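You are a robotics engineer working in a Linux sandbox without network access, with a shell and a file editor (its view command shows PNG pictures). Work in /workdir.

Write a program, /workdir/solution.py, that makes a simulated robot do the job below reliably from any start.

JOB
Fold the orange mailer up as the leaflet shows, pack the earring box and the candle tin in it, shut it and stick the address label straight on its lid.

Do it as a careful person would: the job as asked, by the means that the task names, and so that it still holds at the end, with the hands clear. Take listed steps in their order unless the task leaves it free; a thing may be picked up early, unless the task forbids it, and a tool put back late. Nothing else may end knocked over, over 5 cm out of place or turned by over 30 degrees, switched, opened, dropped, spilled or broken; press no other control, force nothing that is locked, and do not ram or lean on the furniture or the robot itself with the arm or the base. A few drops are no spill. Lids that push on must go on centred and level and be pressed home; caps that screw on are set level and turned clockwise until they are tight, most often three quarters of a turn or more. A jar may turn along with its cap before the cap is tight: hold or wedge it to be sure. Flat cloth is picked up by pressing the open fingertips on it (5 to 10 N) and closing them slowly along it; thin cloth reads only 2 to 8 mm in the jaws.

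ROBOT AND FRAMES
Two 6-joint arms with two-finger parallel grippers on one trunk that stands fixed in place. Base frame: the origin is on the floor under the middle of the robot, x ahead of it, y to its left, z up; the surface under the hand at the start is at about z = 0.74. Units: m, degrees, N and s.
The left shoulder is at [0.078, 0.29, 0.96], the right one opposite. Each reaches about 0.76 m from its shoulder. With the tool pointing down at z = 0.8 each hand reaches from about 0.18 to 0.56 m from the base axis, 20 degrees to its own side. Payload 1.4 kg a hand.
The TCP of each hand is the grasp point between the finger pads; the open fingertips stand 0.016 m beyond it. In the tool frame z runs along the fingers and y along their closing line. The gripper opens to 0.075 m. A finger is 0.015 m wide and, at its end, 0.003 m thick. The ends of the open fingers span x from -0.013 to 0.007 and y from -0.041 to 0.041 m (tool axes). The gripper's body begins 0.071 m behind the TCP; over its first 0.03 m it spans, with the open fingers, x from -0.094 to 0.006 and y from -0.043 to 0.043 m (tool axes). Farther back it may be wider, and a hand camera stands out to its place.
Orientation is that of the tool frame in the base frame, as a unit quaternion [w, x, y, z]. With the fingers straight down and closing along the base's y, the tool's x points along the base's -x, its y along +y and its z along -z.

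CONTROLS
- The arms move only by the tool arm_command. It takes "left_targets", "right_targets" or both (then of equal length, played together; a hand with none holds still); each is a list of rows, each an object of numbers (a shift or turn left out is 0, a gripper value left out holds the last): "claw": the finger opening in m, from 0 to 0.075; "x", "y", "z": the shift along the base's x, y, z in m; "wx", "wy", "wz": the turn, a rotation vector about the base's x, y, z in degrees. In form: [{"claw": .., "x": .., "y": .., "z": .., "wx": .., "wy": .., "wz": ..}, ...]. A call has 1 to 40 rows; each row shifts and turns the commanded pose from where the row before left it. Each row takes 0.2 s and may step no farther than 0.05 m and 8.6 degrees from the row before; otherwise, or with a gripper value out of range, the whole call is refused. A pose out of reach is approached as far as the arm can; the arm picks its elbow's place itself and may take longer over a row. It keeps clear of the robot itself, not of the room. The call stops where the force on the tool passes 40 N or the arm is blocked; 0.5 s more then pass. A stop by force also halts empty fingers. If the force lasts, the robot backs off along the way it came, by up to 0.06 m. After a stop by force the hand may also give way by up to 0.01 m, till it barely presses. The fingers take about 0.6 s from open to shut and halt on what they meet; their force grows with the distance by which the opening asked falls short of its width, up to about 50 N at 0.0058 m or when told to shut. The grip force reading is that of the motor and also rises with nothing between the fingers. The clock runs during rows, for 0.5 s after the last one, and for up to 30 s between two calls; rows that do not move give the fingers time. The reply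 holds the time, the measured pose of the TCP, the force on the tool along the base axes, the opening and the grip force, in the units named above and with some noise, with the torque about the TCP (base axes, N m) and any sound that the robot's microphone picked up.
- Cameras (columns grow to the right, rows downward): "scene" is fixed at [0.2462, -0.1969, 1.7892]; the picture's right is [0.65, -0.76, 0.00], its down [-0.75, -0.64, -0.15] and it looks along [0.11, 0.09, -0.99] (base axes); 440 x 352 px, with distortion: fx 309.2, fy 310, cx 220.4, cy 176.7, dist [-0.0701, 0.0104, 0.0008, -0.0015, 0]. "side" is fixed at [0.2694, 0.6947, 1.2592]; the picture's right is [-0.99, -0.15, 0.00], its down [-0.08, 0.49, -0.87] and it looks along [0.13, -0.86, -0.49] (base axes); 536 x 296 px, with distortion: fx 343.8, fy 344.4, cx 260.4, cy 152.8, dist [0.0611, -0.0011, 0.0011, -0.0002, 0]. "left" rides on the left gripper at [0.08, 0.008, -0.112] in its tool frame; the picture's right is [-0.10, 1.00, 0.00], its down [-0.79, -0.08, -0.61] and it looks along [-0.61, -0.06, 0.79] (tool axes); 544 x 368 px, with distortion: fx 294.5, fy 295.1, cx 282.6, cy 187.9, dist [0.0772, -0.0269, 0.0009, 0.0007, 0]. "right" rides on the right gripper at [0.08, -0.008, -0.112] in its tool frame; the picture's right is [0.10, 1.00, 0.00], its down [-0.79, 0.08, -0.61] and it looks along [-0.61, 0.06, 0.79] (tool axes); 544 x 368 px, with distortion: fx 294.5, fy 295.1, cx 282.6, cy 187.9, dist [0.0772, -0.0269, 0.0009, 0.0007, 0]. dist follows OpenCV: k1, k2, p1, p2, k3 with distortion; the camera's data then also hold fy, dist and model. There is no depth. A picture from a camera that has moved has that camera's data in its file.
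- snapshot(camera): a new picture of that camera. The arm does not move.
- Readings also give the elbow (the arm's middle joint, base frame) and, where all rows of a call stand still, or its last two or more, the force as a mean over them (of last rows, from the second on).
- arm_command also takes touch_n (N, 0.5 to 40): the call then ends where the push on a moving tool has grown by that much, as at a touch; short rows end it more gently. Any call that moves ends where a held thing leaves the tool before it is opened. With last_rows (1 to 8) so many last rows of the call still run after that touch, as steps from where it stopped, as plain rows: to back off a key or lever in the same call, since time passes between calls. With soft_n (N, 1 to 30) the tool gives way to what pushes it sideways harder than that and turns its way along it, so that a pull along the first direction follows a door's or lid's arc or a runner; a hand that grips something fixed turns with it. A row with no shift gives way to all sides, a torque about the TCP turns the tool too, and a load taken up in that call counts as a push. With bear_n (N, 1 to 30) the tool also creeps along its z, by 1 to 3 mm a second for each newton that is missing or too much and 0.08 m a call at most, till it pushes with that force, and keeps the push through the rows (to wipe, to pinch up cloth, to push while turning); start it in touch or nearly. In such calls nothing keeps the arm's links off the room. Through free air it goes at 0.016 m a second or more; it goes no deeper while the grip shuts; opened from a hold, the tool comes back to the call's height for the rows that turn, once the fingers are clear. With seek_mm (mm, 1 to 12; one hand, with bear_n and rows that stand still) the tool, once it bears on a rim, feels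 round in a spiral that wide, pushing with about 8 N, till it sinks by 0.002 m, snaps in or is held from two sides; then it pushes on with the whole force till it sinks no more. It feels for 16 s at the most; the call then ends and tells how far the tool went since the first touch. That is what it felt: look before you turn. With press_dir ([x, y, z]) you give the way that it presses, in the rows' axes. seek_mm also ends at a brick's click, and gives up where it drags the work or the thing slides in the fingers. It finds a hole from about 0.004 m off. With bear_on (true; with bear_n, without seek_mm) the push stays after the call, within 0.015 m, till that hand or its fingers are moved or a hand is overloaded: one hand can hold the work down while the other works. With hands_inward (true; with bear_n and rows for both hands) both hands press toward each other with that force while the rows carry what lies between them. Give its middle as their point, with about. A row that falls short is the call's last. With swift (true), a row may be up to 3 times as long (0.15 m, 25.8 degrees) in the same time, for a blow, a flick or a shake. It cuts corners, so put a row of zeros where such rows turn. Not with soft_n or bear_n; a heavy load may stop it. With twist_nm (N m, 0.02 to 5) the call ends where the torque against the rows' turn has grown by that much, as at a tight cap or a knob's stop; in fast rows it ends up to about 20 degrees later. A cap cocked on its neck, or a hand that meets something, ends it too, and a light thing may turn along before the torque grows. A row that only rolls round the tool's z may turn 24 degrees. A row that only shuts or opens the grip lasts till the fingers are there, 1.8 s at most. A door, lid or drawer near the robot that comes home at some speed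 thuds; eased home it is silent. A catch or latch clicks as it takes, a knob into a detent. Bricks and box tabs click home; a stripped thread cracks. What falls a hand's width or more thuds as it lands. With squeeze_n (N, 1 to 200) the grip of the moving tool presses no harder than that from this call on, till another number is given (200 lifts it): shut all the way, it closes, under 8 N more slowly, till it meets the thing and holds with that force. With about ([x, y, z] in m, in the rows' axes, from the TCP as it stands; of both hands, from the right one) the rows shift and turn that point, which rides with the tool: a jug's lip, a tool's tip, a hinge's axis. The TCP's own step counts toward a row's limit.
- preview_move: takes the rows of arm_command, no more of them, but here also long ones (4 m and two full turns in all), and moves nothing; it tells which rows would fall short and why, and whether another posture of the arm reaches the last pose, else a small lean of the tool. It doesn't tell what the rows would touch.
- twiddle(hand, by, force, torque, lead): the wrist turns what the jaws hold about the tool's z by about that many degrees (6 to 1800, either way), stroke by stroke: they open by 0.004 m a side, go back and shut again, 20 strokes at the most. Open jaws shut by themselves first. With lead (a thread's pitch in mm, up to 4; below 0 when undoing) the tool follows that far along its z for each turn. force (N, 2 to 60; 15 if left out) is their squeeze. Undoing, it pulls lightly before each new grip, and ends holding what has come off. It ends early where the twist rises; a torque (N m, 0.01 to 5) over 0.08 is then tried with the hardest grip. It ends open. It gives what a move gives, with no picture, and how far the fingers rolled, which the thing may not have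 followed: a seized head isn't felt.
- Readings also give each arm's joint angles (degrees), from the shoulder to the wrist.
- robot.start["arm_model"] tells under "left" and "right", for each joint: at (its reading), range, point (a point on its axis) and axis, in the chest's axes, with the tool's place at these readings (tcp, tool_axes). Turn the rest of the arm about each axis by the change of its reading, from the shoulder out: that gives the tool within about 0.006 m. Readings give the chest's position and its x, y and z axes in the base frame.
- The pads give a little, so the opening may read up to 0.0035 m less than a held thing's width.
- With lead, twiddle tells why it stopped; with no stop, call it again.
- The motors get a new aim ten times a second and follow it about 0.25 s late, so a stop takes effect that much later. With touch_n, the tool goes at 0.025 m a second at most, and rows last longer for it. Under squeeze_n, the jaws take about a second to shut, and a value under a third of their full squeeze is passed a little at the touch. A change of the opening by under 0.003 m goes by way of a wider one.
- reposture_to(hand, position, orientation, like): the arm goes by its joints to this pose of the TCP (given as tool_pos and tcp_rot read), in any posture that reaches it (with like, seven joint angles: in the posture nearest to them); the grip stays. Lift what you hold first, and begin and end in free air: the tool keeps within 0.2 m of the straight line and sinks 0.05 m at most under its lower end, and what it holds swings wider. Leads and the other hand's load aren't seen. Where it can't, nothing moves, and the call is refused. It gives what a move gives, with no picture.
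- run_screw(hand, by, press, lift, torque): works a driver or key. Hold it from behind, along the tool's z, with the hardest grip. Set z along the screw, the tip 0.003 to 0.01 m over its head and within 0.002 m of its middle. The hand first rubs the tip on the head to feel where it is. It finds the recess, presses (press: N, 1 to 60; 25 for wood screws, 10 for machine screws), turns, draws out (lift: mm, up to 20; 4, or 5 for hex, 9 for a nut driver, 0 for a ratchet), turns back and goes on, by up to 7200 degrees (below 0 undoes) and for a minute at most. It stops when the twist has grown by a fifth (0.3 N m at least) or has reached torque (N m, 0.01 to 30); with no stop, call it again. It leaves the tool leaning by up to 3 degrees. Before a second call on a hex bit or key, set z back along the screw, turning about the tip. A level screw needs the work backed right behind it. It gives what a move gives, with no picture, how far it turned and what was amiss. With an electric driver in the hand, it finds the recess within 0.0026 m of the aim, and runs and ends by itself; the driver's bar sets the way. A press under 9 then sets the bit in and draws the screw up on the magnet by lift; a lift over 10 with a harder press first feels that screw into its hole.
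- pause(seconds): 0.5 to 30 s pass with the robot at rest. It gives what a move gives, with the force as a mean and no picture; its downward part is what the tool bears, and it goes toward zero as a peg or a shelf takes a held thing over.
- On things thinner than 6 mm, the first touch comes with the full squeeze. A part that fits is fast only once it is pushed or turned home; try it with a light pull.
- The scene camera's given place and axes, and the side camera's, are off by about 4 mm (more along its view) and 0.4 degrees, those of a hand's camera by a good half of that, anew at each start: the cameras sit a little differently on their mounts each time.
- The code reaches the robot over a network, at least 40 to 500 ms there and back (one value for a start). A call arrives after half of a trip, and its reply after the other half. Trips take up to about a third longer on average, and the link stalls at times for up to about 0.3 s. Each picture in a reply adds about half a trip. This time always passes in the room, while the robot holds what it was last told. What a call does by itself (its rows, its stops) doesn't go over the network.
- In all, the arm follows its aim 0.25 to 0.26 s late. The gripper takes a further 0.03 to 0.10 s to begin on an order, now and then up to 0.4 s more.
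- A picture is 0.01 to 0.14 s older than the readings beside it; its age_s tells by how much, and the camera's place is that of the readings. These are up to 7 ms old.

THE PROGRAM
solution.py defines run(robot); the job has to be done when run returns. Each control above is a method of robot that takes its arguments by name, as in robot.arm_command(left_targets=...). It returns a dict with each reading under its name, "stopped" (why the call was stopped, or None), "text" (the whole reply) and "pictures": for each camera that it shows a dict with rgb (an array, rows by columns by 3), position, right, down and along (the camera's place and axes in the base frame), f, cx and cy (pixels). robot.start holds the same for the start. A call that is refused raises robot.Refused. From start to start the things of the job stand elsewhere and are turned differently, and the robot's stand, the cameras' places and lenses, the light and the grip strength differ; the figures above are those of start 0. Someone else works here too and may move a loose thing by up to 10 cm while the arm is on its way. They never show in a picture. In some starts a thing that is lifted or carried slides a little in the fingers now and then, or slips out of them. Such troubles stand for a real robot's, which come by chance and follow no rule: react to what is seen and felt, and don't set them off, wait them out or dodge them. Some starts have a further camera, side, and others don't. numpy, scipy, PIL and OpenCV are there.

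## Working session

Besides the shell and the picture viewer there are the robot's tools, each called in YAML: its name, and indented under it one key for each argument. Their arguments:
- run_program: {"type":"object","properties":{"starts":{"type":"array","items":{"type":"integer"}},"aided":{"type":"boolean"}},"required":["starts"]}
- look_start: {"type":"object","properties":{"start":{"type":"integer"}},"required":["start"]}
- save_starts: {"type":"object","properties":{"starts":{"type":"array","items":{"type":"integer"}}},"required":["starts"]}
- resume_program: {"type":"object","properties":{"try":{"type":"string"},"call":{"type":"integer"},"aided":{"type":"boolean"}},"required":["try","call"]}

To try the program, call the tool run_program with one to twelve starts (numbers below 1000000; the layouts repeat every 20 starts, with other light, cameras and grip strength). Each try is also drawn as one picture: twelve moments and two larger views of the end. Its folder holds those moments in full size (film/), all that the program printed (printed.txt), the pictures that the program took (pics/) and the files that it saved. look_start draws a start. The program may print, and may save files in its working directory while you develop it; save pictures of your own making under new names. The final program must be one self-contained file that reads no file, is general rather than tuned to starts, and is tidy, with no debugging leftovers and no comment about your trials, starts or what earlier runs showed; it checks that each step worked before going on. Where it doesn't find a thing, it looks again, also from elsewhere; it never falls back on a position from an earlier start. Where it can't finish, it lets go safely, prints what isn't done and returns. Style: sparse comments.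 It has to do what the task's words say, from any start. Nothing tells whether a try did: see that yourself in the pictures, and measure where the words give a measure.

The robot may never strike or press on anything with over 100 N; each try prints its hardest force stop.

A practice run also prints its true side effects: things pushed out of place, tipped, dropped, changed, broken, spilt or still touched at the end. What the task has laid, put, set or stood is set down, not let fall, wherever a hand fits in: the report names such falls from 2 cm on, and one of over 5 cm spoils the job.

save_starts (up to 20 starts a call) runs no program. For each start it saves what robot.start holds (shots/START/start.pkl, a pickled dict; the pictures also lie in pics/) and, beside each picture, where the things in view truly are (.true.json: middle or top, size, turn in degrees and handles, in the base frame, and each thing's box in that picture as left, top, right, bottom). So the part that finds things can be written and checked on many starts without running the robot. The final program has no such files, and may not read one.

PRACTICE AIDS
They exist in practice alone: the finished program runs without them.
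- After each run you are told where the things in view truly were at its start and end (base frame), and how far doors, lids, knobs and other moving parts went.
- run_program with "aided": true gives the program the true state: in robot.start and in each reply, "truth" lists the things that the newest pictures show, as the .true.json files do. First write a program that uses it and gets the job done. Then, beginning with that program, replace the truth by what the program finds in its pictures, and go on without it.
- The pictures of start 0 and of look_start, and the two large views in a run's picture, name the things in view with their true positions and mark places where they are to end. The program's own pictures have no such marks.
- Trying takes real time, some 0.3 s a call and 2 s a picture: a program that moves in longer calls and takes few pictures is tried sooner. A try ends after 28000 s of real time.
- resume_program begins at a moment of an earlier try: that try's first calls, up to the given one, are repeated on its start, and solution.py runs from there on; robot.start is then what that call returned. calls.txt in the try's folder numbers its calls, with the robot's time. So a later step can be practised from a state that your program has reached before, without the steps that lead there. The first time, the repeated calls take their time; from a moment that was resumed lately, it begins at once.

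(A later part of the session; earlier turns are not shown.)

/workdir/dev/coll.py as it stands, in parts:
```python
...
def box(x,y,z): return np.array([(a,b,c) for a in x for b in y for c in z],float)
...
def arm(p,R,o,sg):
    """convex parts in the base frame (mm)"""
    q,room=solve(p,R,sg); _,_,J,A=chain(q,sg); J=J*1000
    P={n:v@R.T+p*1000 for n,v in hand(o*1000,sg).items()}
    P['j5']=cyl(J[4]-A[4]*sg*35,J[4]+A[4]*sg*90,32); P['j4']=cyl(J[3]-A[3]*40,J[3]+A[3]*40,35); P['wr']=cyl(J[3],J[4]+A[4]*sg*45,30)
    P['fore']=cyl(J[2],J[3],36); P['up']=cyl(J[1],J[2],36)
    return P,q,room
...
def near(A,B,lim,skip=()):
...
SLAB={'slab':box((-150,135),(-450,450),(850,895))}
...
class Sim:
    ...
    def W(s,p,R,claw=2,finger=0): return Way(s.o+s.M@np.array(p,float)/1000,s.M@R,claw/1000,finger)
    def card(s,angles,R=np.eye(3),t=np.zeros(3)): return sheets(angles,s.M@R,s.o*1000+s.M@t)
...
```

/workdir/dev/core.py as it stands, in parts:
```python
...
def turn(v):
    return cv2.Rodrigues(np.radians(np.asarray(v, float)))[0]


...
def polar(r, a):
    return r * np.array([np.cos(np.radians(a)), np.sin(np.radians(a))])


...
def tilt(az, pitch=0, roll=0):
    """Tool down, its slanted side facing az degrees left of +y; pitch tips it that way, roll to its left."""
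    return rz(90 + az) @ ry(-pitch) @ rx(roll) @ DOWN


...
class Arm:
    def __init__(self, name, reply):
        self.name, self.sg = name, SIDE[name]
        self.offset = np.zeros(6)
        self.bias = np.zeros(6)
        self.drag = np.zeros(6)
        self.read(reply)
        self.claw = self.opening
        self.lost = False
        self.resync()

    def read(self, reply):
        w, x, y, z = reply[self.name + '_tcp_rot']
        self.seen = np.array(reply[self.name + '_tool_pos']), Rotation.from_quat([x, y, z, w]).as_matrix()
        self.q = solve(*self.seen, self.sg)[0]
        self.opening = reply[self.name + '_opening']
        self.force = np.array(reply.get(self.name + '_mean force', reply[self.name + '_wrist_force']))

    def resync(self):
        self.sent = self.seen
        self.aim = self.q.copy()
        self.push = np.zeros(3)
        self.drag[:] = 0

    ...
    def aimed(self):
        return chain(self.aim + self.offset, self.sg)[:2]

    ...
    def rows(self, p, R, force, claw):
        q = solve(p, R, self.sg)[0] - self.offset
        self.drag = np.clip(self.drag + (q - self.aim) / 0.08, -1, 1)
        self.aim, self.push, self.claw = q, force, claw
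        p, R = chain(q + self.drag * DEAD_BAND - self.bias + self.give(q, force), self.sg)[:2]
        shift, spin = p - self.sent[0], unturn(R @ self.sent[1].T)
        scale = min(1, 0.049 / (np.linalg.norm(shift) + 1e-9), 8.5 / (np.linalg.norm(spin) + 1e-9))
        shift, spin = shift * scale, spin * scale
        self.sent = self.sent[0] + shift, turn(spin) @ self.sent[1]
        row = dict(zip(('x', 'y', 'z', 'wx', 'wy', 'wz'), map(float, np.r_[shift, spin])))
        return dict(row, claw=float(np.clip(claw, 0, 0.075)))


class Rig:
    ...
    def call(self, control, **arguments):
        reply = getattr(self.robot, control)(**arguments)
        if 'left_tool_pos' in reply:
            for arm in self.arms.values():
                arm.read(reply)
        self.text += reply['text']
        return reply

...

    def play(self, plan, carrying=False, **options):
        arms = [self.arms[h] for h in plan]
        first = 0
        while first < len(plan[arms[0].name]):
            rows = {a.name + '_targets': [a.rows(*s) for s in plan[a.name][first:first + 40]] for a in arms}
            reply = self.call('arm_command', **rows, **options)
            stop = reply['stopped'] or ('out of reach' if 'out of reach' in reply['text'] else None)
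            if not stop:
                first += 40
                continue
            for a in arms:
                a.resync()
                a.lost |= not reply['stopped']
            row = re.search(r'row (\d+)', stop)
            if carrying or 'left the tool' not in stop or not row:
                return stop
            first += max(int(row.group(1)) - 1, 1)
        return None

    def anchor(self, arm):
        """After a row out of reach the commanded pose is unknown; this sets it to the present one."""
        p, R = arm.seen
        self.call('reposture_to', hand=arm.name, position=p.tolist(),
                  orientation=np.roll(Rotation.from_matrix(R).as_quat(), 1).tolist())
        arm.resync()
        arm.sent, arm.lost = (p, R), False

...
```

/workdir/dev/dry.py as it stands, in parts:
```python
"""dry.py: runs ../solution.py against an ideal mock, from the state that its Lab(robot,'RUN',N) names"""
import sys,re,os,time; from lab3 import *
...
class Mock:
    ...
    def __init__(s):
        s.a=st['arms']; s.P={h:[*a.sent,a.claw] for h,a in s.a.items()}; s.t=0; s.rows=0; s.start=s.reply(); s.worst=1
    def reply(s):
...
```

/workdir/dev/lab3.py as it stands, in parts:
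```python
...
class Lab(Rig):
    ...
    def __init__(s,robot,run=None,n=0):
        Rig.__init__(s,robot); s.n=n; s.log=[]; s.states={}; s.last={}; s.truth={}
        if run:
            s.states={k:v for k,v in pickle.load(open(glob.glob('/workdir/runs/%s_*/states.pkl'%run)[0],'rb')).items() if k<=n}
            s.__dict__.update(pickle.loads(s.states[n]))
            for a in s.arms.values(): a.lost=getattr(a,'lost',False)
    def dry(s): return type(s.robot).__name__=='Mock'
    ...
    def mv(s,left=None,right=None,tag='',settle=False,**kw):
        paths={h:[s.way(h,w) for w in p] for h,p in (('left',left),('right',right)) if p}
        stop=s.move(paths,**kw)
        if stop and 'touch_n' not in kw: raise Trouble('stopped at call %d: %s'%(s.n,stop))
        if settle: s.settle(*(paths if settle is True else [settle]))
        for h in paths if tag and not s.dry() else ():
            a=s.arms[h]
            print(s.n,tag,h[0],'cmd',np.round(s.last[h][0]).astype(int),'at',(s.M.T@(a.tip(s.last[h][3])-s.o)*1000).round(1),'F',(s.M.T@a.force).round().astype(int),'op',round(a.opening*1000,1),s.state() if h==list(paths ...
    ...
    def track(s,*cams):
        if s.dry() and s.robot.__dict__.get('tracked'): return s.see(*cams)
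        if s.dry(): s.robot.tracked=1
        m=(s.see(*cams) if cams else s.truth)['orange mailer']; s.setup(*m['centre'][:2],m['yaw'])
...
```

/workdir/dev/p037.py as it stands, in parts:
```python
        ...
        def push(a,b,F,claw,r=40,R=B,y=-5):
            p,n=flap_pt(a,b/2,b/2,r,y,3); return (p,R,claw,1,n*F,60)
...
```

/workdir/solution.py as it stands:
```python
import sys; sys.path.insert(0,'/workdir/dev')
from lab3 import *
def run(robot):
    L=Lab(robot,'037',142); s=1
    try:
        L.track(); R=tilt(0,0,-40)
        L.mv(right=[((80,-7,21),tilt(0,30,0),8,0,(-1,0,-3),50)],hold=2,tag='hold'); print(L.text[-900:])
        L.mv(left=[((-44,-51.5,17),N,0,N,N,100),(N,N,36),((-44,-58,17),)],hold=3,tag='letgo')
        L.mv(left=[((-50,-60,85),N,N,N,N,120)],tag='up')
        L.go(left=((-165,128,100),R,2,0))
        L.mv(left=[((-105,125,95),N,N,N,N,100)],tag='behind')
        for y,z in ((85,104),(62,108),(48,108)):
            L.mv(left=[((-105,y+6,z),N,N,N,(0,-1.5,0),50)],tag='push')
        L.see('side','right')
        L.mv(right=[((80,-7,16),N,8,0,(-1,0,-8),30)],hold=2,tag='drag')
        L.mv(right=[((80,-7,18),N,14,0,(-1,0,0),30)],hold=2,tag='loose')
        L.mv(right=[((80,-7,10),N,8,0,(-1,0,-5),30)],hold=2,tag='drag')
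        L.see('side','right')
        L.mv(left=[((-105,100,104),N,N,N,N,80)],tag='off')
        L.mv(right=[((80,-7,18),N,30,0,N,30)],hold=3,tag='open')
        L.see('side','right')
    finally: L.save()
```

resume_program:
  try: "037_start17"
  call: 142
  aided: true

```text
start 17: the program crashed; ended at 258 s after 3 calls; force stops 0; side effects: order box front is still touched; order box right side is still touched; order box right inner is still touched; picture: runs/038_start17/film.png
truly, at the start (base frame, m): orange mailer middle [0.376, -0.01, 0.741], turned -97.0 degrees; earring box middle [0.351, 0.301, 0.748], turned -130.0 degrees; orange mailer inside top [0.38, -0.011, 0.743], turned -97.0 degrees; candle tin middle [0.451, 0.268, 0.748], turned -139.0 degrees; address label middle [0.388, -0.325, 0.815], turned -88.0 degrees; orange mailer right front ear middle [0.285, -0.102, 0.741], turned to -0.0 degrees (shut 90.0, open 0.0); orange mailer front wall middle [0.296, 0.0, 0.741], turned to 0.0 degrees (shut 90.0, open 0.0); orange mailer right outer wall middle [0.362, -0.122, 0.741], turned to -0.0 degrees (shut 90.0, open 0.0); orange mailer right wall top middle [0.358, -0.154, 0.741], turned to -0.0 degrees (shut 90.0, open 0.0); orange mailer right inner wall middle [0.354, -0.185, 0.741], turned to -0.0 degrees (shut 90.0, open 0.0); orange mailer left inner wall middle [0.398, 0.165, 0.741], turned to -0.0 degrees (shut 90.0, open 0.0); orange mailer left wall top middle [0.394, 0.134, 0.741], turned to -0.0 degrees (shut 90.0, open 0.0); orange mailer left front ear middle [0.31, 0.101, 0.741], turned to -0.0 degrees (shut 90.0, open 0.0); orange mailer left outer wall middle [0.39, 0.102, 0.741], turned to -0.0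 degrees (shut 90.0, open 0.0); orange mailer right back ear middle [0.442, -0.121, 0.741], turned to 0.0 degrees (shut 90.0, open 0.0); orange mailer back wall middle [0.456, -0.02, 0.741], turned to -0.0 degrees (shut 90.0, open 0.0)
truly, at the end (base frame, m): orange mailer middle [0.39, 0.032, 0.742], turned -90.0 degrees; earring box middle [0.351, 0.301, 0.748], turned -130.0 degrees; orange mailer inside top [0.394, 0.032, 0.743], turned -90.0 degrees; candle tin middle [0.451, 0.268, 0.748], turned -139.0 degrees; address label middle [0.388, -0.325, 0.815], turned -88.0 degrees; orange mailer right front ear middle [0.361, -0.048, 0.77], turned to 89.8 degrees (shut 90.0, open 0.0); orange mailer right inner wall middle [0.39, -0.045, 0.776], turned to 123.2 degrees (shut 90.0, open 0.0); orange mailer right outer wall middle [0.39, -0.051, 0.771], turned to 90.4 degrees (shut 90.0, open 0.0); orange mailer right wall top middle [0.39, -0.048, 0.802], turned to 54.9 degrees (shut 90.0, open 0.0); orange mailer front wall middle [0.339, 0.032, 0.771], turned to 89.6 degrees (shut 90.0, open 0.0); orange mailer left front ear middle [0.362, 0.116, 0.769], turned to 79.8 degrees (shut 90.0, open 0.0); orange mailer right back ear middle [0.434, -0.048, 0.777], turned to 89.9 degrees (shut 90.0, open 0.0); orange mailer left back ear middle [0.436, 0.118, 0.776], turned to 73.6 degrees (shut 90.0, open 0.0); orange mailer left outer wall middle [0.391, 0.144, 0.742], turned to 0.4 degrees (shut 90.0, open 0.0); orange mailer back wall middle [0.456, 0.031, 0.768], turned to 62.5 degrees (shut 90.0, open 0.0); orange mailer left wall top middle [0.392, 0.177, 0.742], turned to -0.0 degrees (shut 90.0, open 0.0)
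truly, parts that move: orange mailer right front ear turns from 90 (shut) to 0 (open) degrees: -0 at the start, -0 to 90.1 on the way, 89.8 at the end; orange mailer front wall turns from 90 (shut) to 0 (open) degrees: 0 at the start, 0 to 89.8 on the way, 89.6 at the end; orange mailer right outer wall turns from 90 (shut) to 0 (open) degrees: -0 at the start, -0 to 90.5 on the way, 90.4 at the end; orange mailer right wall top turns from 90 (shut) to 0 (open) degrees: -0 at the start, -0 to 65.7 on the way, 54.9 at the end; orange mailer right inner wall turns from 90 (shut) to 0 (open) degrees: -0 at the start, -0 to 123.8 on the way, 123.2 at the end; orange mailer left inner wall turns from 90 (shut) to 0 (open) degrees: -0 at the start, -0 to -0 on the way, -0 at the end; orange mailer left wall top turns from 90 (shut) to 0 (open) degrees: -0 at the start, -0 to -0 on the way, -0 at the end; orange mailer left front ear turns from 90 (shut) to 0 (open) degrees: -0 at the start, -0 to 79.8 on the way, 79.8 at the end
143 hold r cmd [80 -7 21] at [ 77.7 -10.7  19. ] F [ 2 -1  2] op 8.3 | [-1  0  2] y+0 t0 bw=62 fw=90 lbe=74 lfe=80 rbe=90 rfe=90 riw=123 row=90 rwt=56
t: 254.3
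left_tool_pos: [0.3391, 0.0851, 0.772]
left_tcp_rot: [0.145, 0.694, 0.686, -0.164]
left_wrist_force: [-0.1, -0.8, -0.6]
left_mean force: [-0.24, -0.41, -0.41]
left_wrist_torque: [0.06, 0.06, 0.05]
left_opening: 0.0021
left_gripper_force: 54.6
left_joint angles: [32.9, 28.1, 0.0, 121.0, 18.0, 68.1, -55.2]
left_elbow: [0.1823, 0.2206, 1.1936]
right_tool_pos: [0.3714, -0.037, 0.7787]
right_tcp_rot: [0.27, 0.012, 0.963, 0.011]
right_wrist_force: [-0.9, -1.2, 1.4]
right_mean force: [-0.98, -1.71, 2.22]
right_wrist_torque: [-0.04, -0.11, -0.06]
right_opening: 0.0083
right_gripper_force: 26.0
right_joint angles: [44.6, 31.2, 0.0, 116.4, 8.3, 110.7, 41.6]
right_elbow: [0.1717, -0.1925, 1.1857]
right joints allow a turn about the tool's z of: [70.0, -30.0]
chest position: [0.0, -0.0001, 0.9601]
chest axes: [[1.0, 0.0, 0.0], [0.0, 1.0, 0.0], [0.0, 0.0, 1.0]]
144 letgo l cmd [-44 -58  17] at [-25.6 -35.6  43.4] F [ 0  2 -1] op 36.1 | [0 1 2] y-1 t0 bw=62 fw=90 lbe=74 lfe=80 rbe=90 rfe=90 riw=123 row=90 rwt=56
  ! 145 None ['left hand out of reach, approached as far as the arm can: row 1 (row 1: the arm would meet the other arm; short by 0.025 m and 0.0 degrees)']
Traceback (most recent call last):
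  File "solution.py", line 9, in run
    L.mv(left=[((-50,-60,85),N,N,N,N,120)],tag='up')
    ~~~~^^^^^^^^^^^^^^^^^^^^^^^^^^^^^^^^^^^^^^^^^^^^
  File "/workdir/dev/lab3.py", line 45, in mv
    if stop and 'touch_n' not in kw: raise Trouble('stopped at call %d: %s'%(s.n,stop))
                                     ^^^^^^^^^^^^^^^^^^^^^^^^^^^^^^^^^^^^^^^^^^^^^^^^^^
core.Trouble: stopped at call 145: out of reach
```

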